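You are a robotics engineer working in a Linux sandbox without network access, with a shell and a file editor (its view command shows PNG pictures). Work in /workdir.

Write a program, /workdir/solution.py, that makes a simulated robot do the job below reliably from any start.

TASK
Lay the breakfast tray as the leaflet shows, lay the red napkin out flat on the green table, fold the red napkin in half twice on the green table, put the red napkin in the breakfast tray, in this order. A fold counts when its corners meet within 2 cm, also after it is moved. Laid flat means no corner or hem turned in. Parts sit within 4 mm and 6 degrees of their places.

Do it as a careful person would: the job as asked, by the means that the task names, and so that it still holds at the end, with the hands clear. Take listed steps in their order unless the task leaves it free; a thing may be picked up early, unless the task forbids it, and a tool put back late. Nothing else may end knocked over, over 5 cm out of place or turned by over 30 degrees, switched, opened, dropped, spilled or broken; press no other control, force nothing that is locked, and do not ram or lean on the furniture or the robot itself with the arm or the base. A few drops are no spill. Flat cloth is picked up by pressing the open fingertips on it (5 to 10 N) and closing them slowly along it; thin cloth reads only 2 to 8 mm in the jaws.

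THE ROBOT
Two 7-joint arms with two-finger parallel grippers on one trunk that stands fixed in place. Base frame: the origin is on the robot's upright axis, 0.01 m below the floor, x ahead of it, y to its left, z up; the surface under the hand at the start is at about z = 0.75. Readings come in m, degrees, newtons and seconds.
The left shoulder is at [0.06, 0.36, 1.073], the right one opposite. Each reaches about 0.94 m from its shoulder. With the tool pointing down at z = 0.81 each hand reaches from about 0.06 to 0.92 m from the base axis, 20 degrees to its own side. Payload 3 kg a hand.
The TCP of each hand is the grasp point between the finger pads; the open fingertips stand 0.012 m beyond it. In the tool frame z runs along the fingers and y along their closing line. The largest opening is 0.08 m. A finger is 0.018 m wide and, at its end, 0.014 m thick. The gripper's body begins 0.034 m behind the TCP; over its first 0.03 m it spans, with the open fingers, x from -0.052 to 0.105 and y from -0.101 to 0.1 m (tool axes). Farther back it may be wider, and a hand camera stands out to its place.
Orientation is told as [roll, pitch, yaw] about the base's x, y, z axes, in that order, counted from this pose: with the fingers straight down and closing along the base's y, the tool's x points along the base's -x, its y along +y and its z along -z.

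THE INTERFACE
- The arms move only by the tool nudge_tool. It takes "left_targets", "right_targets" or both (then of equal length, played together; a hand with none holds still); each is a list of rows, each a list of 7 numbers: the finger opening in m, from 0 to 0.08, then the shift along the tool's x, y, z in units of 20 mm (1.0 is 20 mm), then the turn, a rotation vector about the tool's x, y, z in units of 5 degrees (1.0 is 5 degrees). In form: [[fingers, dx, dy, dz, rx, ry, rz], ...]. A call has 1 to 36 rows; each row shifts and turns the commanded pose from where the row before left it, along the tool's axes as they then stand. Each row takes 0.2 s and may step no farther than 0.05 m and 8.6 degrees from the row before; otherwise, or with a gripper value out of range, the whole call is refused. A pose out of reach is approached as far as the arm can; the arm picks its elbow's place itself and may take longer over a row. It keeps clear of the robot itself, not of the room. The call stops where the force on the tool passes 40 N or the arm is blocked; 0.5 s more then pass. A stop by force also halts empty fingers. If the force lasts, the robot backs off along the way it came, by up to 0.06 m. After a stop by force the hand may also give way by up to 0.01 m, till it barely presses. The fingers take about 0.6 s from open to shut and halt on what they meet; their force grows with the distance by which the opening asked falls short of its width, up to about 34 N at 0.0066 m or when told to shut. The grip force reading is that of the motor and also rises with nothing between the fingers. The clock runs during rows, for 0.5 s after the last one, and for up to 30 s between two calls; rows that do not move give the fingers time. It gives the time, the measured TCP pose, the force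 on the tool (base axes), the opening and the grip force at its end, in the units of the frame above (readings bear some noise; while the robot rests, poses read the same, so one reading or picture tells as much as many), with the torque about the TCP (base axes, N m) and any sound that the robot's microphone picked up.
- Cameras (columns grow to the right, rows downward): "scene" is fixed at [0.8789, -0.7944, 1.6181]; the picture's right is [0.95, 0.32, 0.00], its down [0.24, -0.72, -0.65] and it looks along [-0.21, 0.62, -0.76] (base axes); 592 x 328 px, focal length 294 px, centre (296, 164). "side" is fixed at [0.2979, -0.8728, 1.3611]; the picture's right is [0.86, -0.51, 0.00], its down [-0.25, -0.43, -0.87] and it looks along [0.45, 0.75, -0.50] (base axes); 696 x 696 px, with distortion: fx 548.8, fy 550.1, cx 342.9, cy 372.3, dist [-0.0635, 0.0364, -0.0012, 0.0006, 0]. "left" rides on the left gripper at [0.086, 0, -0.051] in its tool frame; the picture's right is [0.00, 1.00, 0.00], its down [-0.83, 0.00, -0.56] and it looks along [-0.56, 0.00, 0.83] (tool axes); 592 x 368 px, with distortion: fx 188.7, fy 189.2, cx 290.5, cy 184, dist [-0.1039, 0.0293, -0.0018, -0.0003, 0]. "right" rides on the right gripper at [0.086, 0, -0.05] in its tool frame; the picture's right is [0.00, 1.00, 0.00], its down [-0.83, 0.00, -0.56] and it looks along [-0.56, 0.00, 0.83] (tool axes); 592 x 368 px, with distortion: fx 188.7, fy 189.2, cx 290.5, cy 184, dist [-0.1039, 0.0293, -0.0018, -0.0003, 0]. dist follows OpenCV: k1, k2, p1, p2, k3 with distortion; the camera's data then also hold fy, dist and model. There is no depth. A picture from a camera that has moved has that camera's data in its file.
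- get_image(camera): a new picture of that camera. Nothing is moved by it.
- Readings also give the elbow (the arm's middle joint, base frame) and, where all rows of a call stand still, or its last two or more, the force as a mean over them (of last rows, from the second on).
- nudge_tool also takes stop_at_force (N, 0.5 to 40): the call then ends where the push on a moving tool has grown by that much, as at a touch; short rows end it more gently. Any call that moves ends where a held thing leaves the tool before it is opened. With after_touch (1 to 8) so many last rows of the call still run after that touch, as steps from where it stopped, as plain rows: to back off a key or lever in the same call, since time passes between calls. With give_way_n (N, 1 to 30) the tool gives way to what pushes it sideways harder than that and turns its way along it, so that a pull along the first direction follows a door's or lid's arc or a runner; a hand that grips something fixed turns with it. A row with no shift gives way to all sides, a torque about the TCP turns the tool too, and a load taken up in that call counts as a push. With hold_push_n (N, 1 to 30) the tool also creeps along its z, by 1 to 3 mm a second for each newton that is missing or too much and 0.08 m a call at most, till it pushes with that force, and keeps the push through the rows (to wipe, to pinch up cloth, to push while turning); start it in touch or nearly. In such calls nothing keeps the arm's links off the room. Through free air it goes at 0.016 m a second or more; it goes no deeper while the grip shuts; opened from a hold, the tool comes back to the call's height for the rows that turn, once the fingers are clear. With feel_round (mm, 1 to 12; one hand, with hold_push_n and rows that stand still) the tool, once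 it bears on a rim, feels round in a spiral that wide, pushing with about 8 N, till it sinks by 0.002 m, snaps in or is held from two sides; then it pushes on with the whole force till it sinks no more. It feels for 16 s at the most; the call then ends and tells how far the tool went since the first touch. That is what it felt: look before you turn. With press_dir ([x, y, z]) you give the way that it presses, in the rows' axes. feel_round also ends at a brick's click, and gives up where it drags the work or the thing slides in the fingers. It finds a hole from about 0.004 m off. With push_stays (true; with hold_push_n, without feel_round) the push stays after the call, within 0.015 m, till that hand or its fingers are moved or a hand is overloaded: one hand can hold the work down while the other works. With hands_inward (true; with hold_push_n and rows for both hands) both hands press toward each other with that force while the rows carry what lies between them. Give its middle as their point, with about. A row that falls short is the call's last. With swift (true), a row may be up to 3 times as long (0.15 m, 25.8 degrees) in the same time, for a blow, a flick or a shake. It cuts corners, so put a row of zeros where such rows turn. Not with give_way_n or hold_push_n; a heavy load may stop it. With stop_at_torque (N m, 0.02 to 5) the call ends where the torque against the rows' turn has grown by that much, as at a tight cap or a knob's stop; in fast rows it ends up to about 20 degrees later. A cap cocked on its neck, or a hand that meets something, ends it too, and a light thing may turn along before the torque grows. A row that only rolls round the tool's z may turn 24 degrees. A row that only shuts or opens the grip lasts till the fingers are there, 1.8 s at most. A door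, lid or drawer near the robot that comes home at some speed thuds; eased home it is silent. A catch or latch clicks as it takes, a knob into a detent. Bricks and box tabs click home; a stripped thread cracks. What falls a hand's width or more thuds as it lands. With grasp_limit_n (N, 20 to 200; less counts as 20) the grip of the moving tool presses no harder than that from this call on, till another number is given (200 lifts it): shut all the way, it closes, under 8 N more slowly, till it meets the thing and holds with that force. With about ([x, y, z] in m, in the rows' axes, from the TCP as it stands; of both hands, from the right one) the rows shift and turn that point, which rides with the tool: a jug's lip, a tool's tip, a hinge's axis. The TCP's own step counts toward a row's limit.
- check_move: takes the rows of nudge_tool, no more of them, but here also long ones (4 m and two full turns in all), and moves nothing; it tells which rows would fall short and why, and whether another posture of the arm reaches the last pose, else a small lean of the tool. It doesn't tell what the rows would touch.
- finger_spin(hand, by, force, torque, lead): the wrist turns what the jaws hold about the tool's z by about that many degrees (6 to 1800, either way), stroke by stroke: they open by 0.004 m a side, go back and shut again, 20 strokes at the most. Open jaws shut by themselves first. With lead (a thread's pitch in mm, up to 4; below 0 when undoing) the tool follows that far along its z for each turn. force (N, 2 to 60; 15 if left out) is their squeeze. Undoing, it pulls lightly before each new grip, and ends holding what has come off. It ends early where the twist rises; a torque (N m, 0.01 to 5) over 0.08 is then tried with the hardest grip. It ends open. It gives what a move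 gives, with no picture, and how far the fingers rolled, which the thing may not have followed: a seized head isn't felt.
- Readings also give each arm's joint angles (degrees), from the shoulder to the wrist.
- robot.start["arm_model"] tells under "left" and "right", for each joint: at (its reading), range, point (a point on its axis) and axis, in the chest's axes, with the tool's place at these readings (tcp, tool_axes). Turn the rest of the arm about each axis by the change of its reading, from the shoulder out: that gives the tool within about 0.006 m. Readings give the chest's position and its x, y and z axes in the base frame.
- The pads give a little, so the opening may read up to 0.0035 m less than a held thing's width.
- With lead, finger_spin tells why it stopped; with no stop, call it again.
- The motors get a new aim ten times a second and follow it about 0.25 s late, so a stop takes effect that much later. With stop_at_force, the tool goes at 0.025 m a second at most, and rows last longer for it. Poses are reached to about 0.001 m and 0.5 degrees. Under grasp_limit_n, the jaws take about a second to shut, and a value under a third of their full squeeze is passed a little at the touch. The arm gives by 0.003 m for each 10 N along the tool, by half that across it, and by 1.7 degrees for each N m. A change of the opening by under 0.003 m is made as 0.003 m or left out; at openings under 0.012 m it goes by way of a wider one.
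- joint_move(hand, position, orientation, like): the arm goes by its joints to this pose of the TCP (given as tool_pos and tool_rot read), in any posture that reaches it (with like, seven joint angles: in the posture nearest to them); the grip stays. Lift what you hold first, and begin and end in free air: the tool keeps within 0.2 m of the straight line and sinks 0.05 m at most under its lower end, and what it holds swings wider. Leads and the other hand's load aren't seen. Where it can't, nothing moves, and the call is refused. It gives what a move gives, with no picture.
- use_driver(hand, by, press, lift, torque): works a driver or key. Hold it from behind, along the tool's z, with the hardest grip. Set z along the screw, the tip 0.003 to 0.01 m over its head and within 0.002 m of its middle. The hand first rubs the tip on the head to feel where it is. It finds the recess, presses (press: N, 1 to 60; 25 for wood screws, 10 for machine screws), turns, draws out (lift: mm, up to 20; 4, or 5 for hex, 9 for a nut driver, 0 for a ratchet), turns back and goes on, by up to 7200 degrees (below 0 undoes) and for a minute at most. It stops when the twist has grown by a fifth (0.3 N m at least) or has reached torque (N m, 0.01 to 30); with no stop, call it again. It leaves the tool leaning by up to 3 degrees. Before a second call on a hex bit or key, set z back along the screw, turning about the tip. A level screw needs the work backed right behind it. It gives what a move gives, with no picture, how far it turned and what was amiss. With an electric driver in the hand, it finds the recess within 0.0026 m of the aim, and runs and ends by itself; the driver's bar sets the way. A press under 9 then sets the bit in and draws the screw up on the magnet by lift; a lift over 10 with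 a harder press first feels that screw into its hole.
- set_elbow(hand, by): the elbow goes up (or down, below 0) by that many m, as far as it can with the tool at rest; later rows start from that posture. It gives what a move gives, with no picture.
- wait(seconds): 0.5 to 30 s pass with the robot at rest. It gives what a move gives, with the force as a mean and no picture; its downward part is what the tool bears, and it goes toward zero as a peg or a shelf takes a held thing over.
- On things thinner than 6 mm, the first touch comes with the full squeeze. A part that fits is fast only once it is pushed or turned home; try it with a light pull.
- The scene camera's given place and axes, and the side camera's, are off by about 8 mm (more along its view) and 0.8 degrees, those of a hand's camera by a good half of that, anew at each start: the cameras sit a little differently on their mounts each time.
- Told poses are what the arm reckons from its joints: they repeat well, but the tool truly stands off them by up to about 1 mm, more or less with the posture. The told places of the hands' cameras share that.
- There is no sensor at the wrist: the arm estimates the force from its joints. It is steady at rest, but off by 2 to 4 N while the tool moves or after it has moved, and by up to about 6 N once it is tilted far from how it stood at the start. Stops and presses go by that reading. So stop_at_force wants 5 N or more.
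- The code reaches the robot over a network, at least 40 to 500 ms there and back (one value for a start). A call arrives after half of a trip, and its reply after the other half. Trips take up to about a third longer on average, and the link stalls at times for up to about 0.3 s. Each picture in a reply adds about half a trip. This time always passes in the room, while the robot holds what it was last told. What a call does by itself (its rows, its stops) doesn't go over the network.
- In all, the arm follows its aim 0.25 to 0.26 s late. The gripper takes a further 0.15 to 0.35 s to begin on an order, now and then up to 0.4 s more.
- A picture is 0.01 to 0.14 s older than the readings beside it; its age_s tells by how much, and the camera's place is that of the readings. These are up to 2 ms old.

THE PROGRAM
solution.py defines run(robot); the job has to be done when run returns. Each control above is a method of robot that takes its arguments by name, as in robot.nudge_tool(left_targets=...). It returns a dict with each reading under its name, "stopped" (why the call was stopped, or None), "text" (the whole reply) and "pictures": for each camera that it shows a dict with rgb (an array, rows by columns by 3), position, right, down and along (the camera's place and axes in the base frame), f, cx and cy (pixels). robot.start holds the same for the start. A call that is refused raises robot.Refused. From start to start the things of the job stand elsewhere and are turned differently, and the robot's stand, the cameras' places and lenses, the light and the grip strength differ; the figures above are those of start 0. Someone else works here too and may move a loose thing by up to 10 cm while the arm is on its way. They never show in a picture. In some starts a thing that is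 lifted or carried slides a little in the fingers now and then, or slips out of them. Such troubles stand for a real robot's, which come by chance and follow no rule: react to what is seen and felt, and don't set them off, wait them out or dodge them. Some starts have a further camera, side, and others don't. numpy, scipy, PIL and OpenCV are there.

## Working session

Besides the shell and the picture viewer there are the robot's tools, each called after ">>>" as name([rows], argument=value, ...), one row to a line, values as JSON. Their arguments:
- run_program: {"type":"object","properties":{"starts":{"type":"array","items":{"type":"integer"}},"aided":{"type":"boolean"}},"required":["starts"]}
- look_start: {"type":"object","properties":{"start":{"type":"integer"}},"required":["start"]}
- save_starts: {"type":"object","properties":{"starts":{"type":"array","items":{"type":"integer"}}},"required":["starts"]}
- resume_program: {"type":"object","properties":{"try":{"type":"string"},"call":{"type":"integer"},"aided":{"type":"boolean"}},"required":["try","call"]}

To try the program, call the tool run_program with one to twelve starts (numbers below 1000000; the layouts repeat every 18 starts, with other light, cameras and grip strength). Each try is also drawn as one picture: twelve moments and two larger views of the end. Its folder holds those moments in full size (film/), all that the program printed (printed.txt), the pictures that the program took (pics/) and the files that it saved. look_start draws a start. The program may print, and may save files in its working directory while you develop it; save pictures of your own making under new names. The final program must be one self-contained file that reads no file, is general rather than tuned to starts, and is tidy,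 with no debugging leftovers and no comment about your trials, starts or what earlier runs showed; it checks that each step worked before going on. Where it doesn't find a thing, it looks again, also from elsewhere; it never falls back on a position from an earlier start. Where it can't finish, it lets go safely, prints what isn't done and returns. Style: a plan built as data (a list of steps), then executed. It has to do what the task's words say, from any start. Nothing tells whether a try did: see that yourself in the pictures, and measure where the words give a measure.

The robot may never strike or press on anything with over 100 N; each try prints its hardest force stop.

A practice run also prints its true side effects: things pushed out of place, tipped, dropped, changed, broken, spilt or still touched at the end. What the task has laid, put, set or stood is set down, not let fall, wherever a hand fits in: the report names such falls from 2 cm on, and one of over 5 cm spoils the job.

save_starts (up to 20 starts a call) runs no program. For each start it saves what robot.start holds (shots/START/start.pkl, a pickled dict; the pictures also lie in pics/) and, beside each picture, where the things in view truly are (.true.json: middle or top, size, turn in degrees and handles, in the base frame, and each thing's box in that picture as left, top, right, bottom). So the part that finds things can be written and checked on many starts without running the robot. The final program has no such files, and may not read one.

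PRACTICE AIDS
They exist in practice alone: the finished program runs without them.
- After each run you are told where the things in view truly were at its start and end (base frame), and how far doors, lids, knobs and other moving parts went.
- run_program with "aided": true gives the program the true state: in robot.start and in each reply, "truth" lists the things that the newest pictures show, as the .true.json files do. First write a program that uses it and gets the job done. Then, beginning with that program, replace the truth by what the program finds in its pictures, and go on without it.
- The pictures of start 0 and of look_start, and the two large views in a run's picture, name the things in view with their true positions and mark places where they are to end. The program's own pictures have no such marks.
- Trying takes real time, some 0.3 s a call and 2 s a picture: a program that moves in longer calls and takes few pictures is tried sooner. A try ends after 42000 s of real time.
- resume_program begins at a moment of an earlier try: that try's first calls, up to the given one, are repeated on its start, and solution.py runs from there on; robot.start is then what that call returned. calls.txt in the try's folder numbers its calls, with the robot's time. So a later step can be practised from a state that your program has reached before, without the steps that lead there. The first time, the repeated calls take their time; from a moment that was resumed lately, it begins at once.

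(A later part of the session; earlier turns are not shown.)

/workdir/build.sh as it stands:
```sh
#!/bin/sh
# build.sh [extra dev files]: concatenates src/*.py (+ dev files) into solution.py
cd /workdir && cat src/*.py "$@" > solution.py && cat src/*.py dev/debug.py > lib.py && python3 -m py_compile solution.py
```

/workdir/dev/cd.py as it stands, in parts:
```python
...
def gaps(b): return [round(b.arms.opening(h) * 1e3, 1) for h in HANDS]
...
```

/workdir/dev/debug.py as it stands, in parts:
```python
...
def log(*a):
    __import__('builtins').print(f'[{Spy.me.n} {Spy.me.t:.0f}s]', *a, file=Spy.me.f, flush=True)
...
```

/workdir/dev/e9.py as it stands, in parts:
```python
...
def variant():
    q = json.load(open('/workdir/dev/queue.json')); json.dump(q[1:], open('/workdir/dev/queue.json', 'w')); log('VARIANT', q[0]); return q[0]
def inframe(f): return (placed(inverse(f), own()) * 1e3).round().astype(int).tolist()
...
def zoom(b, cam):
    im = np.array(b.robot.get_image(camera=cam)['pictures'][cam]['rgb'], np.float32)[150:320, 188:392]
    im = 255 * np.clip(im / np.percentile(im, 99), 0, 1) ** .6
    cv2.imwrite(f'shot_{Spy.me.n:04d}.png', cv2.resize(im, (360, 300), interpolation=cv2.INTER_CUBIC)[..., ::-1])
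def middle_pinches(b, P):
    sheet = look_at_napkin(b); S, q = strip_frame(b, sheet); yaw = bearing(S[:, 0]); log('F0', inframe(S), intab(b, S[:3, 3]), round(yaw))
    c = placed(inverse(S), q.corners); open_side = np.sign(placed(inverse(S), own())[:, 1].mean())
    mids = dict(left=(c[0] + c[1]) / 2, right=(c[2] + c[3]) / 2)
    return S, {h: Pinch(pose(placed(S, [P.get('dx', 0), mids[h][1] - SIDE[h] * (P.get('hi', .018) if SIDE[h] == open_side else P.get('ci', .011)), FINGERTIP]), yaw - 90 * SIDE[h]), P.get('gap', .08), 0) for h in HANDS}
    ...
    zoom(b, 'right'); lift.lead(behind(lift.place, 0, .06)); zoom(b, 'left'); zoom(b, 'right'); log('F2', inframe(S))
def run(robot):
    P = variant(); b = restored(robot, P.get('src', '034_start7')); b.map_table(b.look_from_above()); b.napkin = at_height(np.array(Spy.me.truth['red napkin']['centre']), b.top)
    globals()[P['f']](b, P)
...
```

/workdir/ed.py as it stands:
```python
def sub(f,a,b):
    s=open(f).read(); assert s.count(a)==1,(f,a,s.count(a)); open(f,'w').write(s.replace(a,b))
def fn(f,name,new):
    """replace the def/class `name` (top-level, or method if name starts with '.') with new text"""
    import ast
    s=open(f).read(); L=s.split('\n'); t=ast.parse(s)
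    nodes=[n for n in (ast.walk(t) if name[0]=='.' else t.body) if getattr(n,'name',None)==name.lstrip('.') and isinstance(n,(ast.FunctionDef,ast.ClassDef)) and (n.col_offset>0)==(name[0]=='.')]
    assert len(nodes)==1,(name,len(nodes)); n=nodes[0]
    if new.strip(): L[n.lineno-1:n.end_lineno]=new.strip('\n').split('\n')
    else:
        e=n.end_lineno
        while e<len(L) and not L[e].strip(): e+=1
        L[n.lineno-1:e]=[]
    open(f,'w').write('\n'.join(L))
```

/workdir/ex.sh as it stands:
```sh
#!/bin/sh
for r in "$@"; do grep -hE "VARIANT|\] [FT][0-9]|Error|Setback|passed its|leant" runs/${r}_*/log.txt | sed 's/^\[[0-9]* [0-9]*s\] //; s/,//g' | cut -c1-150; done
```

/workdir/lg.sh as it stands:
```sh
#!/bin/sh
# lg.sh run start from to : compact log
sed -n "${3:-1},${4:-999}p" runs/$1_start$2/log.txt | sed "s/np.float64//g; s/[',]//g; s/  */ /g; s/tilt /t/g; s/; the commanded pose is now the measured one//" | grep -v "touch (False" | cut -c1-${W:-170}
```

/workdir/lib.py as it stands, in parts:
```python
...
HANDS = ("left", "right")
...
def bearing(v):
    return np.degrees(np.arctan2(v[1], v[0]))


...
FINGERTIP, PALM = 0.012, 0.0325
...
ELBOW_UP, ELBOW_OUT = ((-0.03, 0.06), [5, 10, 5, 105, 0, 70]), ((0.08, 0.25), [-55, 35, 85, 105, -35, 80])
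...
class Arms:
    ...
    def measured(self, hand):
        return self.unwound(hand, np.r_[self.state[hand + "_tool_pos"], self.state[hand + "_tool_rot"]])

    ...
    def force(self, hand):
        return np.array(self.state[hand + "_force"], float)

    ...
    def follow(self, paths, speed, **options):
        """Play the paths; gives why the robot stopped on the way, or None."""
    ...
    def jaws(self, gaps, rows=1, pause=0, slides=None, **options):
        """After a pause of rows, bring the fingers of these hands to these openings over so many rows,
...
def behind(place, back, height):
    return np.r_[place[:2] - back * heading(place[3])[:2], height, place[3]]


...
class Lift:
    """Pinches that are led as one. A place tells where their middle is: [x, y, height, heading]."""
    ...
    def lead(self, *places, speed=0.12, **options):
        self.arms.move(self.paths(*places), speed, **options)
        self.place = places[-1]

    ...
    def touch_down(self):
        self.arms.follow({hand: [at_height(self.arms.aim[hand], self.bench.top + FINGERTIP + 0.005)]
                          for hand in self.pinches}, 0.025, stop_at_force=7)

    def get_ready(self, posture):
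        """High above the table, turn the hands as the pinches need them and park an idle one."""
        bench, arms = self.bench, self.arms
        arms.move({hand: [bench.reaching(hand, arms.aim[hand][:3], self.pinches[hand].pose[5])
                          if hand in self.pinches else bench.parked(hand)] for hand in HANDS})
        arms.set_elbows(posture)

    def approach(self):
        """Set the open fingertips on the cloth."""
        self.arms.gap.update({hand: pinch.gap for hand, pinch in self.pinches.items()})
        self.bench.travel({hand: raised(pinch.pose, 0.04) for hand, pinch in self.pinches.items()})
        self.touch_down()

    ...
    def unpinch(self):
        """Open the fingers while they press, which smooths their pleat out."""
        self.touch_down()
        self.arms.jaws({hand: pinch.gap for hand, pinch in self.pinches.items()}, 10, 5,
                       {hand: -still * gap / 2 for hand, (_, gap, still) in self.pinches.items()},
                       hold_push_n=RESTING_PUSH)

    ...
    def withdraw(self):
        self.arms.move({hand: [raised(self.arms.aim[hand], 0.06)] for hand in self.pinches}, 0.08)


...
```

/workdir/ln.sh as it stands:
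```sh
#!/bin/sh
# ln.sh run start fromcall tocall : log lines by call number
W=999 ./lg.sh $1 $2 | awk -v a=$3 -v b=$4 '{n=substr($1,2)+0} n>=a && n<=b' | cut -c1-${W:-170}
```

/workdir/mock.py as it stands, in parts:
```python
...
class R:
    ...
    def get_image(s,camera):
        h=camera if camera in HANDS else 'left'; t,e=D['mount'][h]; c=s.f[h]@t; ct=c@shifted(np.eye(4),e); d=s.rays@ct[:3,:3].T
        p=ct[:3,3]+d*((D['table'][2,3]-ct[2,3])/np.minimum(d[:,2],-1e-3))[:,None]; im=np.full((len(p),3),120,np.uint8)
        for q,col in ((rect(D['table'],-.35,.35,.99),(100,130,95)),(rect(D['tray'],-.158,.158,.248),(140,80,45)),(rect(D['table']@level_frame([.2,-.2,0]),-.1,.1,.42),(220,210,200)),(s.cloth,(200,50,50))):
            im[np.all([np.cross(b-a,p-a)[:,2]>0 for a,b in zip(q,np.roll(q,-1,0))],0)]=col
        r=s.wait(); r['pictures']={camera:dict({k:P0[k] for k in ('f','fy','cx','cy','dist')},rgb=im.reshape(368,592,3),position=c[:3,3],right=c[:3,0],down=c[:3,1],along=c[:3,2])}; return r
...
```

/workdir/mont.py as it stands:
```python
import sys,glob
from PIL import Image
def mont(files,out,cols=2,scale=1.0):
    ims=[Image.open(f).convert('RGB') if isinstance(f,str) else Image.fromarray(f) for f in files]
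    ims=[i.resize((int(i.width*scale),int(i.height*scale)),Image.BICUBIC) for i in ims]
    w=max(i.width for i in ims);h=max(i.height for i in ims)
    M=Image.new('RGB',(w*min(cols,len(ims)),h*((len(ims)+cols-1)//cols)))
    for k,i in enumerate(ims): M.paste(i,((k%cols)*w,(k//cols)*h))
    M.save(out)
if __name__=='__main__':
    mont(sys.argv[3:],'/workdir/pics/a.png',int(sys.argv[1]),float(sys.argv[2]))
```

View /workdir/pics/a.png

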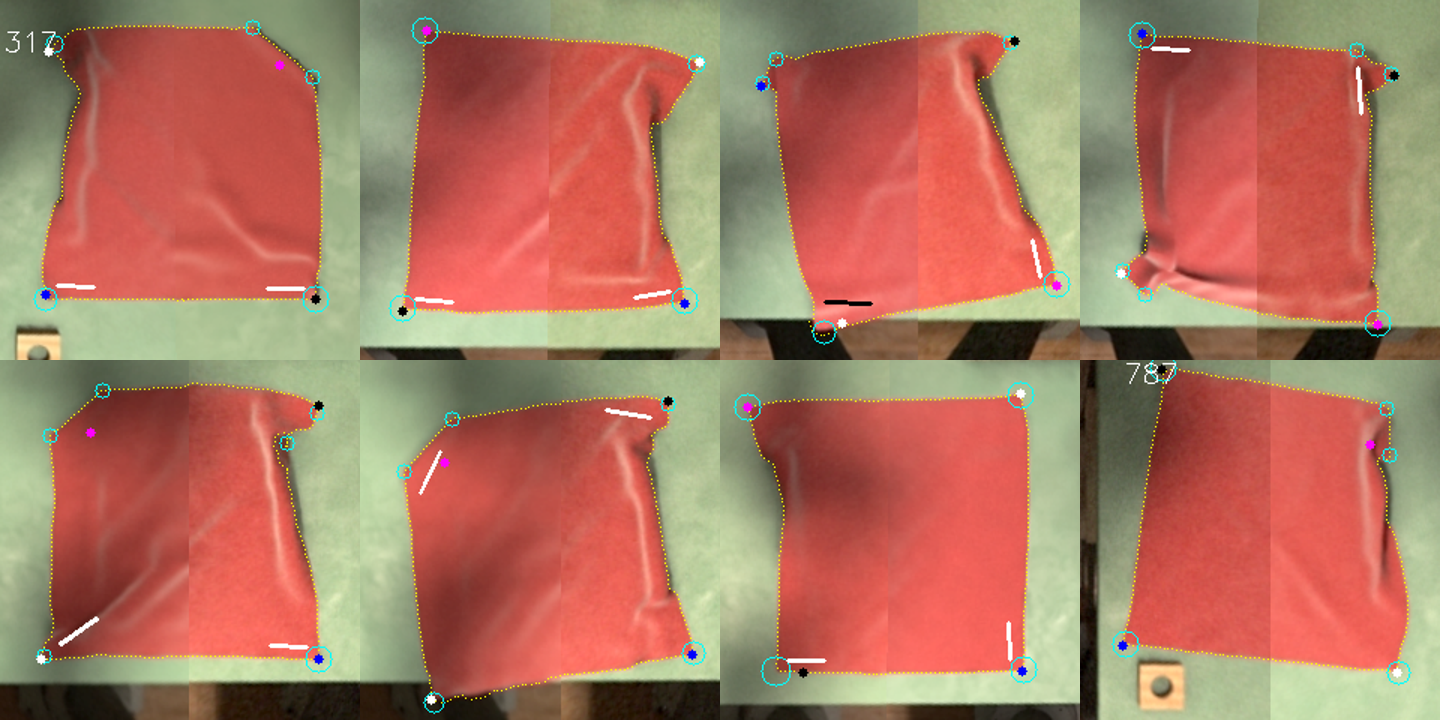

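```bash
cd /workdir && cat t7.py | head -30; python3 t7.py 051 | awk '/FOLD 1/{p=1; printf "\n%s ", $1} /FOLD 2/{p=0} p&&!/FOLD/{printf "%s", $0}' | sed 's/  */ /g; s/HALF.*HANG/HANG/; s/lay.*push_/end/' | cut -c1-200
```

```text
"""fold errors by stage: corner differences (front minus back) in the lift frame"""
import sys,glob,re,ast,numpy as np
for d in sorted(glob.glob(f'runs/{sys.argv[1]}_*'),key=lambda x:int(x.split('start')[1])):
    cur=None
    for l in open(d+'/log.txt'):
        m=re.search(r'\[\[.*?\]\]',l)
        if '] FOLD ' in l: cur=l.strip(); P=None; rows=[]
        elif cur and 'FOLDED' in l:
            if rows: print(d.split('_')[1],cur,l.split('FOLDED')[1].strip()); print('\n'.join(rows))
            cur=None
        elif cur and 'PINCH' in l: cur+=' '+l.split()[3]+l.split()[6]
        elif cur and m and 'sheet' not in l:
            c=np.array(ast.literal_eval(m.group(0))); k=l.split()[2][:5]
            if P is None:
                f=np.argsort(-c[:,0]); P=[sorted(f[:2],key=lambda i:-c[i,1]),sorted(f[2:],key=lambda i:-c[i,1])] if 'FOLD 1' in cur else [sorted(f[:2],key=lambda i:c[i,2]),sorted(f[2:],key=lambda i:c[i,2])]
            a,b=c[P[0]],c[P[1]]
            if 'FOLD 1' in cur:
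                v=(a*[1,1,1]-b*[-1,1,1]) if k in('look_','F1','HALF') else a-b
                rows.append(f'   {k:5} '+' '.join(str(x.tolist()) for x in v).replace(',',''))
            else: rows.append(f'   {k:5} '+' '.join(str(x.tolist()) for x in [*a,*b]).replace(',',''))

start0 look_ [15 -14 0] [4 -5 -5] F1 [12 -11 0] [4 -5 -6] HANG [-1 -8 -1] [8 -3 3] end [7 -8 -1] [16 -2 0]
start0 look_ [11 -4 4] [8 -8 -3] F1 [8 -7 4] [7 -12 -5] HANG [5 -6 2] [0 -8 1] end [10 -6 0] [10 -10 -5]
start3 look_ [7 4 -7] [13 -3 -9] F1 [3 5 -7] [4 2 -8] HANG [3 7 -3] [28 0 -11] end [4 10 -5] [-1 -3 -13]
start6 look_ [4 -15 -13] [-4 -11 0] F1 [-4 -13 -9] [-2 -11 0] HANG [14 -15 3] [5 -9 4] lay [10 -8 -8] [13 -9 4]
start6 lay [13 2 1] [116 -90 20] let_g [14 -5 -1] [103 -154 -5]
start6 look_ [7 -1 -7] [2 8 0] F1 [2 -1 -7] [6 3 0] HANG [15 4 3] [1 0 -9] end [11 1 -6] [9 5 1]
start20 look_ [23 -1 0] [6 3 9] F1 [14 4 0] [0 6 9] HANG [6 5 -6] [12 7 5] end [6 2 1] [16 3 0]
start20 look_ [15 5 0] [0 13 12] F1 [12 8 0] [-6 15 12] HANG [2 8 -4] [19 10 9] end [9 6 1] [34 20 0]
start27 look_ [7 -16 0] [5 -19 0] F1 [4 -25 0] [-31 -32 0] HANG [5 -19 -1] [15 -26 24] end [8 -16 -1] [21 -22 0]
start28 look_ [5 -13 -2] [10 -8 -17] F1 [3 -8 -1] [7 -13 -17] HANG [19 -8 0] [18 -7 -7] lay [12 -4 -6] [3 -11 -16]
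start28 lay [16 -16 -8] [16 11 22] let_g [16 -5 0] [11 -16 1]
start31 look_ [1 -14 0] [3 -4 0] F1 [3 -9 0] [1 -9 0] HANG [5 -6 6] [0 -8 4] end [7 -6 -1] [11 -8 1]
start31 look_ [-3 6 -1] [8 16 4] F1 [0 8 -1] [10 9 3] HANG [30 4 3] [12 3 -1] end [14 8 -9] [21 24 0]
start32 look_ [8 -2 -1] [4 -12 -6] F1 [7 2 -1] [5 -7 -6] HANG [23 -5 -5] [18 -3 0] lay [4 -1 0] [7 -7 -5]
start32 lay [358 -56 22] [353 49 20] let_g [362 18 0] [353 2 0]
start32 look_ [3 2 -8] [6 4 -5] F1 [-4 1 -1] [5 1 -4] HANG [1 -5 0] [7 -1 -1] lay [5 -1 -1] [6 -1 -5]
start32 lay [0 -86 -20] [6 0 1] let_g [10 -150 0] [4 -5 0]
start32 look_ [1 -7 -1] [5 -8 -4] F1 [0 -5 -1] [-2 -10 -4] HANG [2 -4 7] [10 -5 0] lay [7 -2 0] [8 -11 -1]
start32 lay [35 0 -3] [28 -6 -1] let_g [19 1 -2] [-1 -7 -2]
start32 look_ [-5 -1 -6] [2 -4 -5] F1 [-3 2 -6] [2 -9 -5] HANG [4 -2 3] [13 -7 -3] lay [9 -1 -3] [5 -6 -4]
start32 lay [12 -72 -21] [5 -8 13] let_g [13 -128 0] [21 -10 0]
```

```bash
cd /workdir; python3 - <<'E'
from ed import *
sub('dev/e9.py','def run(robot):','''def close_in_steps(b, pinches, V):
    a = b.arms; g0 = V.get('gap', .08); opts = dict(hold_push_n=V.get('push', 5), grasp_limit_n=V.get('lim', 21)); sl = dict.fromkeys(pinches, 0); to = V.get('to', 0.0)
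    if V.get('rows'): return a.jaws(dict.fromkeys(pinches, to), V['rows'], 7, sl, **opts)
    for k, g in enumerate(V.get('steps', [.05, .03, .02, .01]) + [to]):
        if g < .025: opts['hold_push_n'] = V.get('push2', opts['hold_push_n'])
        a.jaws(dict.fromkeys(pinches, g), max(3, round((g0 - g) / .004)), 7 if k == 0 else 1, sl, push_stays=True, **opts); g0 = g
def pinch_trials(b, P):
    for V in P['list']:
        S, pinches = middle_pinches(b, V); lift = Lift(b, pinches, bearing(S[:, 0])); lift.get_ready(ELBOW_OUT); lift.approach()
        o0 = np.array(inframe(S)); order = P['order']; sgn = np.sign(o0[:, 0])
        def d(): b.robot.get_image(camera='scene'); o = np.array(inframe(S)) - o0; return 'in', (-o[:, 0] * sgn)[order].tolist(), 'y', o[order, 1].tolist()
        close_in_steps(b, pinches, V); log('T1', str(V).replace("'", ''), *d(), gaps(b))
        z = lift.place[2]; lift.lead(behind(lift.place, 0, .06), speed=.05); zoom(b, 'left'); log('T2', *d(), gaps(b))
        lift.lead(behind(lift.place, 0, z + .008), speed=.05); lift.unpinch(); lift.withdraw(); log('T3', *d())
def run(robot):''')
import json
json.dump([dict(f='pinch_trials',order=[0,3,1,2],list=[dict(to=.0025,lim=200),dict(rows=12),dict(to=.0025,lim=200,dx=.005),dict(to=.0025,lim=200,push2=15,dx=-.005),dict(to=.0025,lim=200,gap=.06),dict(rows=28,to=.0025,lim=200),dict(dx=.003),dict(to=.0025,lim=200,push=9)])],open('dev/queue.json','w'))
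E
sed -i 's/interpolation=cv2.INTER_CUBIC)\[..., ::-1\])/interpolation=cv2.INTER_CUBIC).clip(0, 255).astype(np.uint8)[..., ::-1])/' dev/e9.py; ./build.sh dev/debug.py dev/cd.py dev/e9.py
cat > sh.py <<'E'
import sys,glob,numpy as np
from PIL import Image
from mont import mont
# sh.py cols scale RUN... : shots only
mont([np.array(Image.open(f)) for r in sys.argv[3:] for f in sorted(glob.glob(f'runs/{r}*/shot_*.png'))],'pics/a.png',int(sys.argv[1]),float(sys.argv[2]))
E
```

```text
(no output)
```

>>> resume_program(try="034_start7", call=341, aided=true)

```text
start 7: the program ran to its end; ended at 785 s after 56 calls; force stops 0; side effects: red napkin is still touched; picture: runs/054_start7/film.png
truly, at the start (base frame, m): blue juice glass middle [0.682, 0.247, 0.79], turned -34.0 degrees; white egg cup middle [0.599, 0.129, 0.775], turned 44.0 degrees; small honey jar middle [0.743, 0.006, 0.772], turned -94.0 degrees; salt shaker middle [0.455, 0.145, 0.781], turned -88.0 degrees; white egg middle [0.517, 0.248, 0.768], turned 46.0 degrees; red napkin middle [0.606, -0.141, 0.769], its own corners [[0.62, -0.041, 0.756], [0.515, -0.115, 0.753], [0.532, -0.257, 0.749], [0.705, -0.144, 0.749]], 31% lying open; green table top [0.658, -0.129, 0.749], turned -88.0 degrees; breakfast tray top [0.488, -0.461, 0.755], turned -88.0 degrees; egg rest middle [0.391, 0.27, 0.756], turned -88.0 degrees; breakfast tray middle [0.522, -0.46, 0.758], turned -88.0 degrees
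truly, at the end (base frame, m): blue juice glass middle [0.638, -0.375, 0.796], turned -35.0 degrees; white egg cup middle [0.641, -0.434, 0.781], turned -61.0 degrees; small honey jar middle [0.644, -0.491, 0.778], turned -49.0 degrees; salt shaker middle [0.646, -0.544, 0.787], turned -43.0 degrees; white egg middle [0.641, -0.434, 0.819], turned -148.0 degrees; red napkin middle [0.585, 0.006, 0.772], its own corners [[0.447, -0.021, 0.754], [0.579, 0.142, 0.75], [0.577, 0.147, 0.749], [0.446, -0.025, 0.75]], 32% lying open; green table top [0.658, -0.129, 0.749], turned -88.0 degrees; breakfast tray top [0.488, -0.462, 0.755], turned -88.0 degrees; egg rest middle [0.391, 0.27, 0.756], turned -88.0 degrees; breakfast tray leaflet middle [0.874, -0.341, 0.881], turned -84.0 degrees; breakfast tray middle [0.522, -0.46, 0.758], turned -88.0 degrees
^^^^^^^^
  File "solution.py", line 751, in move
    raise Setback(stopped)
<run_path>.Setback: stopped in row 4 (right hand): the held thing left the tool; the commanded pose is now the measured one
```

```bash
cd /workdir && ./ex.sh 054 | tail -n +2; python3 sh.py 4 .8 054
```

```text
F0 [[-181 91 5] [181 94 1] [186 93 0] [-189 84 0]] [-68 130 0] 46
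T1 {to: 0.0025 lim: 200} in [38 38 36 38] y [0 0 0 3] [2.8 2.8]
T2 in [53 53 50 51] y [1 4 -5 -2] [2.4 3.2]
T3 in [42 44 37 38] y [2 4 -1 2]
F0 [[-140 93 5] [143 91 1] [147 93 0] [-146 88 0]] [-68 132 0] 46
T1 {rows: 12} in [36 37 39 40] y [-1 1 10 11] [3.2 2.4]
T2 in [53 54 54 54] y [0 1 12 13] [3.2 2.4]
T3 in [-5 -3 -3 1] y [-4 -2 7 10]
F0 [[-144 92 4] [147 90 1] [146 95 0] [-149 89 1]] [-68 136 0] 49
T1 {to: 0.0025 lim: 200 dx: 0.005} in [27 29 35 33] y [-1 1 7 6] [6.3 2.8]
    raise Setback(stopped)
<run_path>.Setback: stopped in row 4 (right hand): the held thing left the tool; the commanded pose is now the measured one
```

View /workdir/pics/a.png

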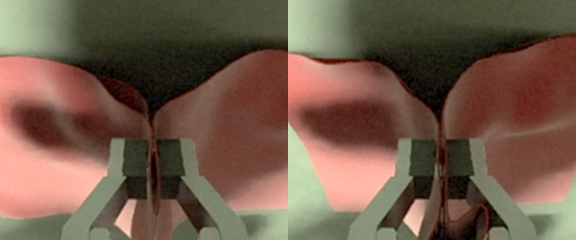

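```bash
cd /workdir && python3 - <<'E'
from ed import *
sub('dev/e9.py','''lift.unpinch(); lift.withdraw(); log('T3', *d())''','''unpinch2(lift); lift.withdraw(); log('T3', *d())''')
sub('dev/e9.py','def pinch_trials(b, P):','''def zs(b): return [round(float(1e3 * (b.arms.measured(h)[2] - b.top - FINGERTIP)), 1) for h in HANDS], [round(b.arms.force(h)[2]) for h in HANDS]
def unpinch2(l):
    a = l.arms; l.touch_down(); a.jaws(dict.fromkeys(l.pinches, .012), 2); z1 = zs(l.bench)
    a.jaws({h: p.gap for h, p in l.pinches.items()}, 14, 8, {h: -s * g / 2 for h, (_, g, s) in l.pinches.items()}, hold_push_n=5); log('U', z1, zs(l.bench))
def pinch_trials(b, P):
    b.arms.move = lambda paths, speed=.24, **o: b.arms.follow(paths, speed, **o)''')
import json
json.dump([dict(f='pinch_trials',order=[0,3,1,2],list=[dict(rows=12),dict(dx=.005),dict(to=.001,lim=200,push2=15,dx=-.005),dict(gap=.06),dict(rows=28,to=.001,lim=200),dict(to=.001,lim=200,dx=.003),dict(push=9),dict(rows=12,push=9)])],open('dev/queue.json','w'))
E
./build.sh dev/debug.py dev/cd.py dev/e9.py
```

```text
(no output)
```

>>> resume_program(try="034_start7", call=341, aided=true)

```text
start 7: the program ran to its end; ended at 988 s after 166 calls; force stops 0; side effects: none; picture: runs/055_start7/film.png
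truly, at the start (base frame, m): blue juice glass middle [0.682, 0.247, 0.79], turned -34.0 degrees; white egg cup middle [0.599, 0.129, 0.775], turned 44.0 degrees; small honey jar middle [0.743, 0.006, 0.772], turned -94.0 degrees; salt shaker middle [0.455, 0.145, 0.781], turned -88.0 degrees; white egg middle [0.517, 0.248, 0.768], turned 46.0 degrees; red napkin middle [0.606, -0.141, 0.769], its own corners [[0.62, -0.041, 0.756], [0.515, -0.115, 0.753], [0.532, -0.257, 0.749], [0.705, -0.144, 0.749]], 31% lying open; green table top [0.658, -0.129, 0.749], turned -88.0 degrees; breakfast tray top [0.488, -0.461, 0.755], turned -88.0 degrees; egg rest middle [0.391, 0.27, 0.756], turned -88.0 degrees; breakfast tray middle [0.522, -0.46, 0.758], turned -88.0 degrees
truly, at the end (base frame, m): blue juice glass middle [0.638, -0.375, 0.796], turned -35.0 degrees; white egg cup middle [0.641, -0.434, 0.781], turned -61.0 degrees; small honey jar middle [0.644, -0.491, 0.778], turned -49.0 degrees; salt shaker middle [0.646, -0.544, 0.787], turned -43.0 degrees; white egg middle [0.641, -0.434, 0.819], turned -148.0 degrees; red napkin middle [0.591, 0.0, 0.753], its own corners [[0.407, -0.06, 0.751], [0.62, 0.173, 0.751], [0.626, 0.184, 0.749], [0.429, -0.03, 0.753]], 47% lying open; green table top [0.658, -0.129, 0.749], turned -88.0 degrees; breakfast tray top [0.488, -0.462, 0.755], turned -88.0 degrees; egg rest middle [0.391, 0.27, 0.756], turned -88.0 degrees; breakfast tray leaflet middle [0.874, -0.341, 0.881], turned -84.0 degrees; breakfast tray middle [0.522, -0.46, 0.758], turned -88.0 degrees
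```

```bash
cd /workdir && ./ex.sh 055 | tail -n +2; grep '] U' runs/055*/log.txt | head -3; python3 sh.py 4 .8 055
```

```text
F0 [[-181 91 5] [181 93 1] [186 92 0] [-188 85 0]] [-68 130 0] 46
T1 {rows: 12} in [37 31 36 36] y [-2 -5 0 0] [3.2 3.2]
T2 in [53 46 52 52] y [-1 -3 -1 1] [3.2 3.2]
T3 in [65 77 3 4] y [22 30 -1 3]
F0 [[-139 96 7] [155 93 1] [159 97 0] [-135 99 3]] [-61 148 0] 43
T1 {dx: 0.005} in [19 24 34 35] y [-1 0 0 0] [3.2 3.8]
T2 in [25 31 40 41] y [-2 -1 -9 -9] [3.2 3.5]
T3 in [2 25 -11 -9] y [5 7 -11 -10]
F0 [[-145 93 3] [158 92 1] [160 97 0] [-118 99 4]] [-60 150 0] 39
T1 {to: 0.001 lim: 200 push2: 15 dx: -0.005} in [30 32 36 37] y [-3 -4 1 1] [2.8 4.2]
T2 in [24 24 49 50] y [-6 -5 3 3] [2.8 3.8]
T3 in [-18 -17 3 4] y [-7 -6 5 6]
F0 [[-155 92 4] [163 92 1] [164 98 0] [-127 98 3]] [-64 147 0] 41
T1 {gap: 0.06} in [12 13 22 22] y [-7 -5 4 4] [3.5 3.8]
T2 in [11 12 33 33] y [-9 -6 1 0] [3.5 3.8]
T3 in [-5 -3 -4 -4] y [-3 -3 -3 -3]
F0 [[-160 92 4] [167 91 1] [168 96 0] [-130 98 3]] [-62 145 0] 42
T1 {rows: 28 to: 0.001 lim: 200} in [12 10 35 33] y [-17 -14 0 1] [4.6 3.8]
T2 in [14 12 36 34] y [-23 -18 -9 -8] [4.2 3.8]
T3 in [-9 -9 -11 -11] y [-15 -13 -9 -8]
F0 [[-171 90 4] [176 88 1] [177 94 0] [-141 98 3]] [-52 140 0] 43
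T1 {to: 0.001 lim: 200 dx: 0.003} in [24 24 32 31] y [-11 -9 4 5] [11.5 10.1]
T2 in [26 27 52 50] y [-14 -13 -2 -3] [4.2 3.5]
T3 in [-9 -7 14 15] y [-17 -15 -7 -8]
F0 [[-171 88 3] [171 88 1] [172 93 0] [-139 97 3]] [-50 127 0] 44
T1 {push: 9} in [31 35 38 38] y [5 3 11 11] [9.5 8.0]
T2 in [45 52 62 61] y [14 9 17 18] [3.5 2.4]
T3 in [-3 2 14 15] y [10 8 19 20]
F0 [[-167 90 1] [164 91 1] [164 97 0] [-130 96 4]] [-62 133 0] 45
T1 {rows: 12 push: 9} in [29 28 39 32] y [-4 -4 1 -1] [4.2 3.2]
T2 in [34 33 55 44] y [-1 -1 5 2] [3.8 3.2]
T3 in [-5 -6 21 9] y [0 0 12 9]
[22 703s] U ([4.2, 5.0], [2, 0]) ([2.2, 2.0], [5, 6])
[43 740s] U ([3.3, 5.3], [1, -1]) ([2.0, 2.0], [4, 5])
[64 784s] U ([4.1, 5.3], [1, -1]) ([2.4, 2.1], [6, 4])
```

View /workdir/pics/a.png

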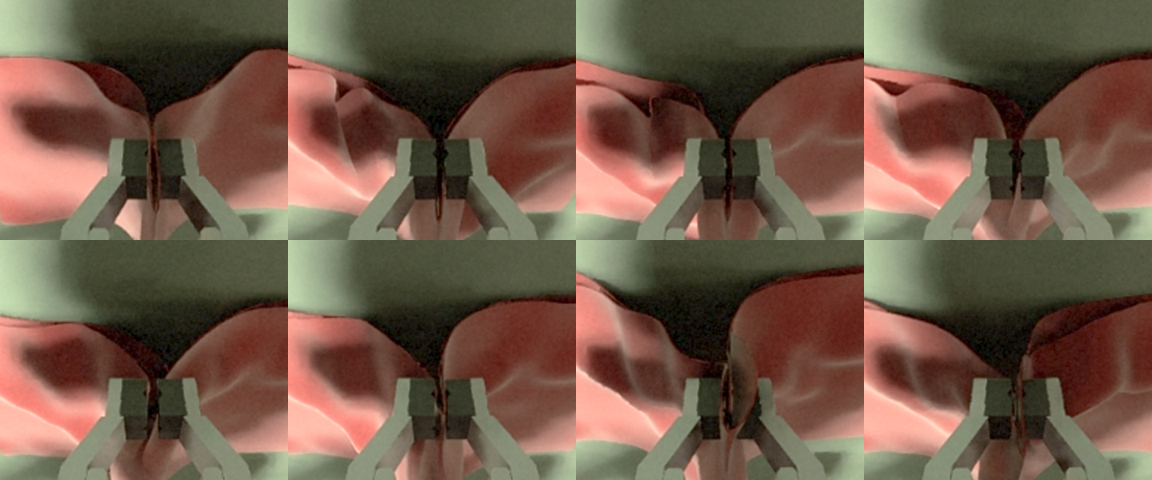

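```bash
cd /workdir; echo '[{"f":"stepwise","src":"051_start0"}]' > dev/queue.json; ./ln.sh 051 0 389 416 | cut -c1-170 | head -12
```

```text
[389 883s] sheet [374 181 373 183] 7 ([[-24 251 2] [-289 -14 5] [-279 -26 5] [-24 241 1]] 0.5 20)
[389 883s] FOLDED [375 377 10 16 368 369]
[389 883s] FOLD 2 0.08 5
[392 886s] sheet [374 181 372 180] 7 ([[-24 251 2] [-289 -14 5] [-279 -26 5] [-24 241 1]] 0.5 20)
[397 896s] sheet [177 379 180 379] 17 ([[-24 251 2] [-289 -14 5] [-279 -26 5] [-24 241 1]] 0.5 20)
[397 896s] look_closely (F0 [[197 93 2] [-178 90 5] [-179 75 5] [190 86 1]])
[402 916s] PINCH l gap 0.08 15.0 [-151 101] yaw -45 lean 0 sw 16
[402 916s] PINCH r gap 0.08 2.9 [-48 -5] yaw 135 lean 0 sw 10
[402 916s] F1 [[169 90 2] [-156 78 3] [-163 66 3] [167 83 1]] [15.0 2.9]
[405 918s] HALF [[158 85 2] [-142 77 3] [-152 64 3] [155 80 1]] [0.6578075320764508 0.07314662535167206 0.07 45.01946575225293]
[406 921s] HANG [[7 87 26] [-1 73 43] [-28 -7 1] [41 22 1]] [15.0 2.9]
[410 934s] lay ([-79 23] 1 [15.0 2.9] [[-161 87 2] [-158 74 8] [-215 -63 1] [-221 -15 1]])
```

>>> resume_program(try="051_start0", call=389, aided=true)

```text
start 0: the program ran to its end; ended at 943 s after 36 calls; force stops 4, the hardest at 45 N; side effects: red napkin is still touched; picture: runs/056_start0/film.png
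truly, at the start (base frame, m): blue juice glass middle [0.636, 0.372, 0.791], turned 84.0 degrees; white egg cup middle [0.741, 0.224, 0.776], turned 115.0 degrees; small honey jar middle [0.476, 0.151, 0.773], turned 161.0 degrees; salt shaker middle [0.774, 0.345, 0.782], turned -172.0 degrees; white egg middle [0.527, 0.315, 0.77], turned -96.0 degrees; red napkin middle [0.654, 0.116, 0.771], its own corners [[0.615, 0.212, 0.75], [0.565, 0.089, 0.754], [0.684, -0.049, 0.75], [0.732, 0.235, 0.807]], 33% lying open; green table top [0.765, 0.029, 0.75], turned -89.0 degrees; breakfast tray top [0.586, -0.299, 0.756], turned -89.0 degrees; egg rest middle [0.509, 0.435, 0.757], turned -89.0 degrees; breakfast tray middle [0.62, -0.299, 0.759], turned -89.0 degrees
truly, at the end (base frame, m): blue juice glass middle [0.749, -0.239, 0.797], turned 45.0 degrees; white egg cup middle [0.746, -0.298, 0.782], turned 7.0 degrees; small honey jar middle [0.745, -0.354, 0.779], turned -157.0 degrees; salt shaker middle [0.742, -0.406, 0.788], turned -130.0 degrees; white egg middle [0.746, -0.298, 0.82], turned 148.0 degrees; red napkin middle [0.497, -0.045, 0.779], its own corners [[0.564, 0.113, 0.75], [0.493, -0.051, 0.846], [0.401, 0.047, 0.711], [0.485, -0.104, 0.75]], 29% lying open; green table top [0.765, 0.029, 0.75], turned -89.0 degrees; breakfast tray top [0.592, -0.311, 0.756], turned -92.0 degrees; breakfast tray middle [0.626, -0.313, 0.759], turned -92.0 degrees; egg rest middle [0.509, 0.435, 0.757], turned -89.0 degrees
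```

```bash
cd /workdir && ./ex.sh 056 | tail -n +2 | sed 's/np.float64//g'; python3 sh.py 4 .9 056
```

```text
F0 [[80 101 18] [-14 -14 33] [-95 84 -81] [7 -45 1]] [-264 -50 0] 4
F1 0.08 [[90 108 11] [-15 -17 34] [-102 81 -80] [7 -45 1]] [79.6 79.6] [6 5] [(2.5) (4.5)]
F1 0.07 [[88 109 11] [-12 -16 41] [-106 83 -72] [9 -46 3]] [69.0 69.2] [6 4] [(2.6) (4.4)]
F1 0.06 [[90 111 8] [-9 -16 47] [-103 79 -71] [12 -48 2]] [59.3 59.1] [4 5] [(2.7) (4.0)]
F1 0.05 [[89 111 11] [-9 -15 47] [-86 75 -74] [13 -47 1]] [49.4 49.8] [6 5] [(2.6) (4.2)]
F1 0.04 [[87 110 14] [-8 -16 48] [-98 77 -65] [11 -47 1]] [39.5 39.5] [5 6] [(2.7) (4.0)]
F1 0.03 [[83 111 17] [-3 -22 54] [-99 76 -62] [10 -46 1]] [29.1 29.6] [5 5] [(2.6) (4.3)]
F1 0.02 [[76 114 17] [-1 -23 57] [-97 79 -57] [9 -46 1]] [19.6 19.9] [6 4] [(2.8) (4.6)]
F1 0.01 [[71 126 6] [-5 -21 56] [-88 82 -55] [9 -45 1]] [12.0 12.5] [1 4] [(3.0) (4.9)]
F1 0 [[72 127 4] [-4 -22 53] [-89 81 -52] [11 -45 1]] [7.2 6.5] [2 3] [(2.9) (5.4)]
F2 [[79 135 1] [-4 -24 97] [-88 81 -38] [-15 -76 1]]
```

View /workdir/pics/a.png

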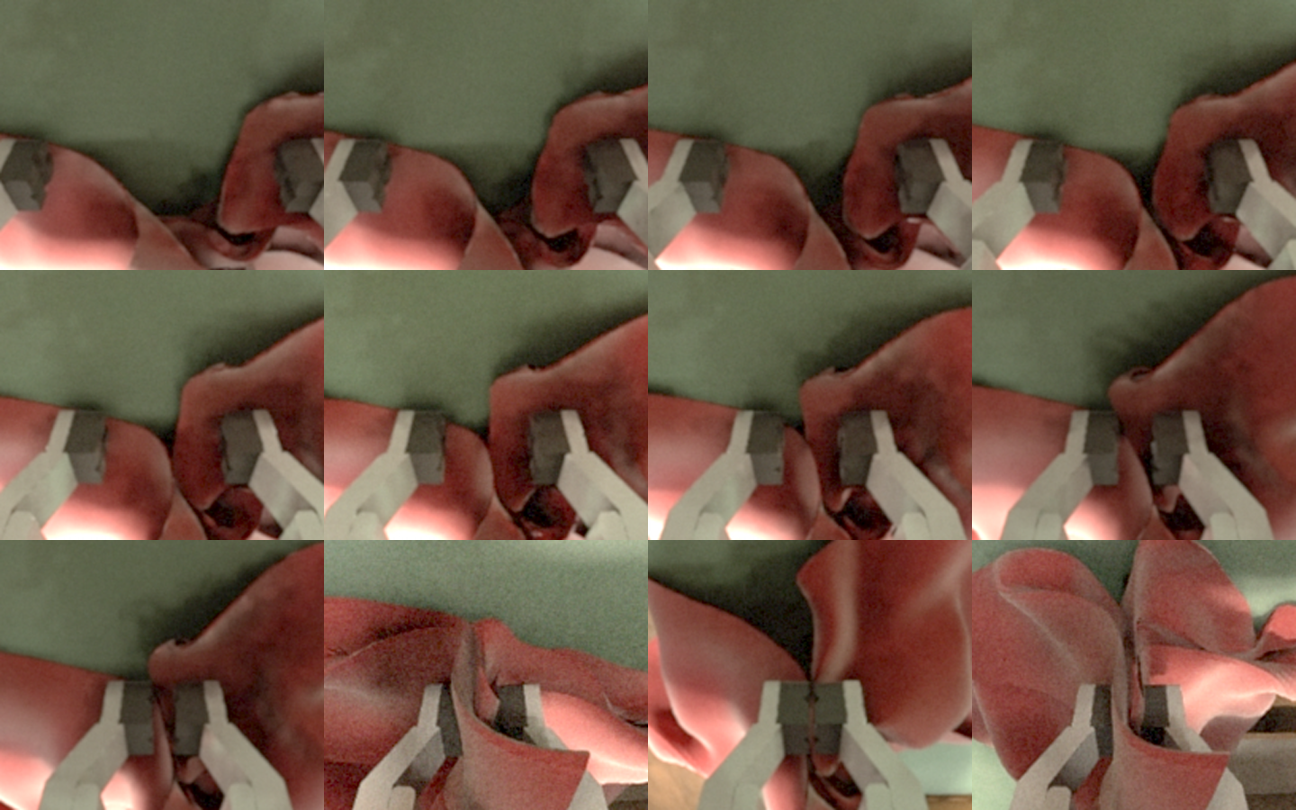

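```bash
cd /workdir; sed -n 1,179p src/40_world.py; grep -n "def \|^class " src/30_view.py; ./ln.sh 051 31 452 560 | cut -c1-190 | head -24
```

```text
# ---------------------------------------------------------------- finding things

class Chart:
    """A level grid of cells with, for each colour, the number of views that show it there."""

    def __init__(self, views, where, half, cell):
        self.frame, self.half, self.cell = where, np.asarray(half, float), cell
        cells = np.indices(np.round(2 * self.half / cell).astype(int) + 1)
        self.points = self.point(np.moveaxis(cells, 0, -1))
        colours = [view.colours(self.points) for view in views]
        self.count = {name: np.sum([c[name] for c in colours], axis=0) for name in colours[0]}
        self.bare = self.count["green"] > 0
        self.covered = ~self.bare & (self.count["seen"] > 0)
        nearest = np.argmin([np.where(c["seen"], norm(self.points - view.eye), np.inf)
                             for c, view in zip(colours, views)], axis=0)
        self.closest = {name: np.choose(nearest, [c[name] for c in colours]) for name in colours[0]}
        self.rgb = np.choose(nearest[..., None], [sample(view.rgb, view.project(self.points)) for view in views])
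        self.cloth = self.covered & (2 * self.count["red"] > self.count["seen"])

    def point(self, cells):
        flat = np.asarray(cells, float) * self.cell - self.half
        return placed(self.frame, np.concatenate([flat, np.zeros_like(flat[..., :1])], -1))

    def cells(self, points):
        return (placed(inverse(self.frame), points)[..., :2] + self.half) / self.cell

    def read(self, layer, points, outside=0):
        cells = np.round(self.cells(points)).astype(int)
        inside = np.clip(cells, 0, np.array(layer.shape) - 1)
        return np.where((inside == cells).all(-1), layer[inside[..., 0], inside[..., 1]], outside)

    def distance_to(self, mask):
        return ndimage.distance_transform_edt(~mask) * self.cell if mask.any() else np.ones(mask.shape)

    def depth_in(self, mask):
        """How far each cell lies inside the mask; below zero, outside."""
        return self.distance_to(~mask) - self.distance_to(mask)

    def opened(self, mask, radius):
        """The mask without whatever is narrower than twice the radius."""
        return mask & (self.distance_to(self.distance_to(~mask) > radius) <= radius + self.cell)

    def rectangle(self, mask):
        """The smallest rectangle round the mask: its frame, x along the short side, and half sizes."""
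        corners = self.point(cv2.boxPoints(cv2.minAreaRect(np.argwhere(mask).astype(np.float32))))
        short, long = sorted(np.diff(corners[:3], axis=0), key=norm)
        return level_frame(corners.mean(axis=0), wrapped(bearing(short), 0, 180)), norm([short, long]) / 2


def patches(mask):
    """The connected patches of a mask, the largest first."""
    labels, _ = ndimage.label(mask)
    sizes = np.bincount(labels.ravel())[1:]
    return [labels == k + 1 for k in np.argsort(-sizes)[:24]]


def square_of_shifts(reach, step):
    ticks = np.arange(-reach, reach + step / 2, step)
    return np.array(list(product(ticks, ticks, [0.0])))


def best_shift(views, shape, where, shifts):
    scores = support(views, shape, where, shifts)
    return scores.max(), shifted(where, np.r_[shifts[scores.argmax()], 0, 0, 0])


MOUNT_SPREAD = [0.006] * 3 + [0.5] * 3


def pad_term(view, error):
    return view, pad_outline, lambda x: inverse(view.mount.told @ shifted(np.eye(4), error(x)))


def calibrate_on_pads(views):
    """Find how far a hand's camera sits off its told place from where it shows the open fingers."""
    mount, outline = views[0].mount, pad_outline(None)
    errors = box(*[(-0.016, 0.016)] * 3, 0.0013)
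    back = inverse(mount.told)
    pixels, out = views[0].trace(placed(back, outline.points) - errors[:, None], outline.tangents @ back[:3, :3].T)
    light = np.log(np.max([view.rgb.mean(axis=2) for view in views], axis=0) + 10)
    contrast = np.minimum(sample(light, pixels + 2.5 * out) - sample(light, pixels - 2.5 * out), 0.5)
    rough = np.r_[errors[contrast.mean(axis=1).argmax()], 0, 0, 0]
    mount.error = rough + fit([pad_term(view, lambda x: rough + x) for view in views], MOUNT_SPREAD, (4, 2))
    for view in views:
        view.settle()


def calibrate_on_tray(views, tray):
    """Refine both cameras' mounts and the tray's frame together; gives the latter."""
    mounts = list({id(view.mount): view.mount for view in views}.values())
    terms = []
    for view in views:
        def error(x, mount=view.mount):
            return mount.error + x[6:].reshape(-1, 6)[mounts.index(mount)]

        def to_camera(x, view=view, error=error):
            return inverse(view.told @ shifted(np.eye(4), error(x))) @ shifted(tray, x)

        terms += [pad_term(view, error), (view, tray_outline, to_camera)]
    found = fit(terms, [0.01, 0.01, 0.01, 0, 0, 2] + MOUNT_SPREAD * len(mounts), (5, 2.5))
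    for mount, change in zip(mounts, found[6:].reshape(-1, 6)):
        mount.error = mount.error + change
    for view in views:
        view.settle()
    return shifted(tray, found)


def find_table(views, height):
    """The green table's frame and half sizes."""
    chart = Chart(views, level_frame([0.7, 0, height]), (0.7, 1.0), 0.005)
    green = patches(chart.opened(2 * chart.count["green"] > chart.count["seen"], 0.012))
    if not green or green[0].sum() * chart.cell ** 2 < 0.1:
        raise Setback("the green table is not in view")
    return chart.rectangle(green[0])


def find_tray(views, chart):
    """The tray's frame: on the table under its middle, x toward the wells."""
    found = patches(chart.opened(chart.covered & ~chart.cloth, 0.03))
    if not found:
        raise Setback("the tray is not in view")
    crosswise, _ = chart.rectangle(max(found, key=lambda patch: (chart.count["wood"][patch] > 0).sum()))
    shifts = np.vstack([square_of_shifts(0.018, 0.003) + UP * z for z in np.arange(-0.03, 0.031, 0.01)])
    _, tray = max((best_shift(views, tray_border, crosswise @ level_frame([0, 0, 0], 90 + turn), shifts)
                   for turn in (-2, 0, 2)), key=lambda result: result[0])
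    tray = refined(views, tray_border, tray, [0.02, 0.02, 0.02, 0, 0, 3], (6, 3))
    tray = max((tray, tray @ level_frame([0, 0, 0], 180)), key=lambda f: support(views, well_rims, f)[0])
    if support(views, tray_border, tray)[0] < 0.3:
        raise Setback("the tray is not in view")
    return tray


def on_surface(part, point, direction=None):
    """The frame of a part that stands on this point or, given its top's direction, lies there."""
    if direction is None:
        return level_frame(point + UP * part.height / 2)
    return level_frame(point + UP * part.lying[1], direction, part.lying[0])


def likeness(views, part, where):
    """How well edges and colour agree with the part being in this frame, from 0 to 1."""
    colours = [view.colours(placed(where, 0.7 * part.skin)) for view in views]
    seen = sum((c["seen"] & ~c["red"]).sum() for c in colours)
    share = sum(c[part.colour].sum() for c in colours) / max(seen, 0.3 * len(part.skin))
    return support(views, part.outline, where)[0] * min(1.0, 0.3 + 2 * share)


def is_propped(views, egg):
    """Whether there is a rest, and not the bare table, round the foot of an upright egg."""
    colours = [view.colours(placed(egg, circle(0.025, 0.014 - EGG_IN_REST, 24)[0])) for view in views]
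    return np.mean([c["green"] for c in colours]) < 0.15


def best_lie(views, part, spots, fallen=False):
    """The likeliest frame of the part with its middle over one of the spots, and its likeness."""
    middle = spots.mean(axis=0)
    lies = [level_frame(middle + UP * EGG_IN_REST) if part is EGG else on_surface(part, middle)]
    if part is EGG or fallen:
        lies += [on_surface(part, middle, direction) for direction in range(0, 360, 20)]
    tried = [best_shift(views, part.outline, lie, spots - middle) for lie in lies]
    results = []
    for _, where in tried[:1] + sorted(tried[1:], key=lambda result: -result[0])[:2]:
        where = refined(views, part.outline, where, [0.004, 0.004, 0, 0, 0, 20], (3, 2, 2))
        if part is not EGG or where[2, 2] < 0.5 or is_propped(views, where):
            results.append((likeness(views, part, where) * (1 if part is EGG or where[2, 2] > 0.5 else 0.8), where))
    return max(results, key=lambda result: result[0])


def find_parts(views, places, parts, least, fallen):
    """The frames of those of the parts that show at these places, each a set of points of the ground."""
    guesses = [(*best_lie(views, part, spots, fallen), part) for part, spots in product(parts, places)]
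    frames = {}
    for score, where, part in sorted(guesses, key=lambda guess: -guess[0]):
        if score > least and part not in frames and all(norm(f[:2, 3] - where[:2, 3]) > 0.032
                                                        for f in frames.values()):
            frames[part] = where
    return frames


3:class Mount:
6:    def __init__(self, told):
10:def camera_frame(picture):
15:def sample(image, pixels):
23:class View:
26:    def __init__(self, picture, mount=None, gap=OPEN):
36:    def find_edges(self):
41:    def find_colours(self):
59:    def settle(self):
77:    def ignore(self, points):
83:    def pixels(self, points):
93:    def project(self, points):
96:    def shows(self, pixels):
99:    def colours(self, points):
105:    def trace(self, points, tangents):
111:    def support(self, shape, where, shifts=np.zeros((1, 3))):
124:    def match(self, outline, to_camera, reach):
142:def support(views, shape, where, shifts=np.zeros((1, 3))):
148:def fit(terms, spread, reaches):
165:        def misses(x):
174:def refined(views, shape, where, spread, reaches=(3, 2)):
[454 1011s] KSHOT [31 60 54 33 28 11]
[457 1016s] sheet [200 174 185 186] 17 ([[-199 109 1] [-229 109 7] [-254 88 10] [-251 94 1]] 0.27 37)
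[457 1016s] packet_frame (PACKET [31 60 54 33 28 11])
[463 1033s] slide_packet ([[-98 30 1] [-119 14 2] [-123 -19 6] [-125 -15 1]] [26 55 52 33 29 7])
[465 1035s] sheet [201 176 187 192] 15 ([[-165 68 1] [-181 89 2] [-214 93 6] [-210 95 1]] 0.26 37)
[469 1048s] PINCH r gap 0.055 2.8 [-192 -139] yaw 4 lean 0 sw 9
[473 1061s] push_over [[-240 16 34] [-223 11 28] [-226 -20 32] [-237 -18 24]]
[473 1061s] draw_over_rim ([[-125 16 34] [-108 11 28] [-111 -20 32] [-122 -18 24]] [18 39 36 31 33 14])
[476 1064s] PRINT put the napkin in the tray: the tray is not in view
[481 1074s] sheet [151 212 225 214] 27 ([[-178 -189 34] [-183 -206 28] [-214 -203 32] [-212 -192 24]] 0.27 38)
[484 1077s] sheet [149 210 198 188] 28 ([[-178 -189 34] [-183 -206 28] [-214 -203 32] [-212 -192 24]] 0.27 38)
[484 1077s] packet_frame (PACKET [18 39 36 31 33 14])
[487 1082s] PRINT put the napkin in the tray: the tray is not in view
[492 1091s] sheet [150 209 197 188] 27 ([[-178 -189 34] [-183 -206 28] [-214 -203 32] [-212 -192 24]] 0.27 38)
[492 1091s] packet_frame (PACKET [18 39 36 31 33 14])
[496 1100s] ! nudge_tool [right hand out of reach approached as far as the arm can: row 6 (row 6: the arm is stretched; short by 0.026 m and 4.0 degrees)]
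[496 1100s] PRINT put the napkin in the tray: the arm fell short
[501 1109s] sheet [151 210 197 188] 27 ([[-178 -189 34] [-183 -206 28] [-214 -203 32] [-212 -192 24]] 0.27 38)
[501 1109s] packet_frame (PACKET [18 39 36 31 33 14])
[505 1118s] ! nudge_tool [right hand out of reach approached as far as the arm can: row 7 (row 7: the arm is stretched; short by 0.044 m and 7.0 degrees)]
[505 1118s] PRINT put the napkin in the tray: the arm fell short
[510 1127s] sheet [153 208 194 188] 33 ([[-178 -189 34] [-183 -206 28] [-214 -203 32] [-212 -192 24]] 0.27 38)
[510 1127s] SETBACK in packet_frame the napkin is no longer neatly folded
[510 1127s] PRINT put the napkin in the tray: the napkin is no longer neatly folded
```

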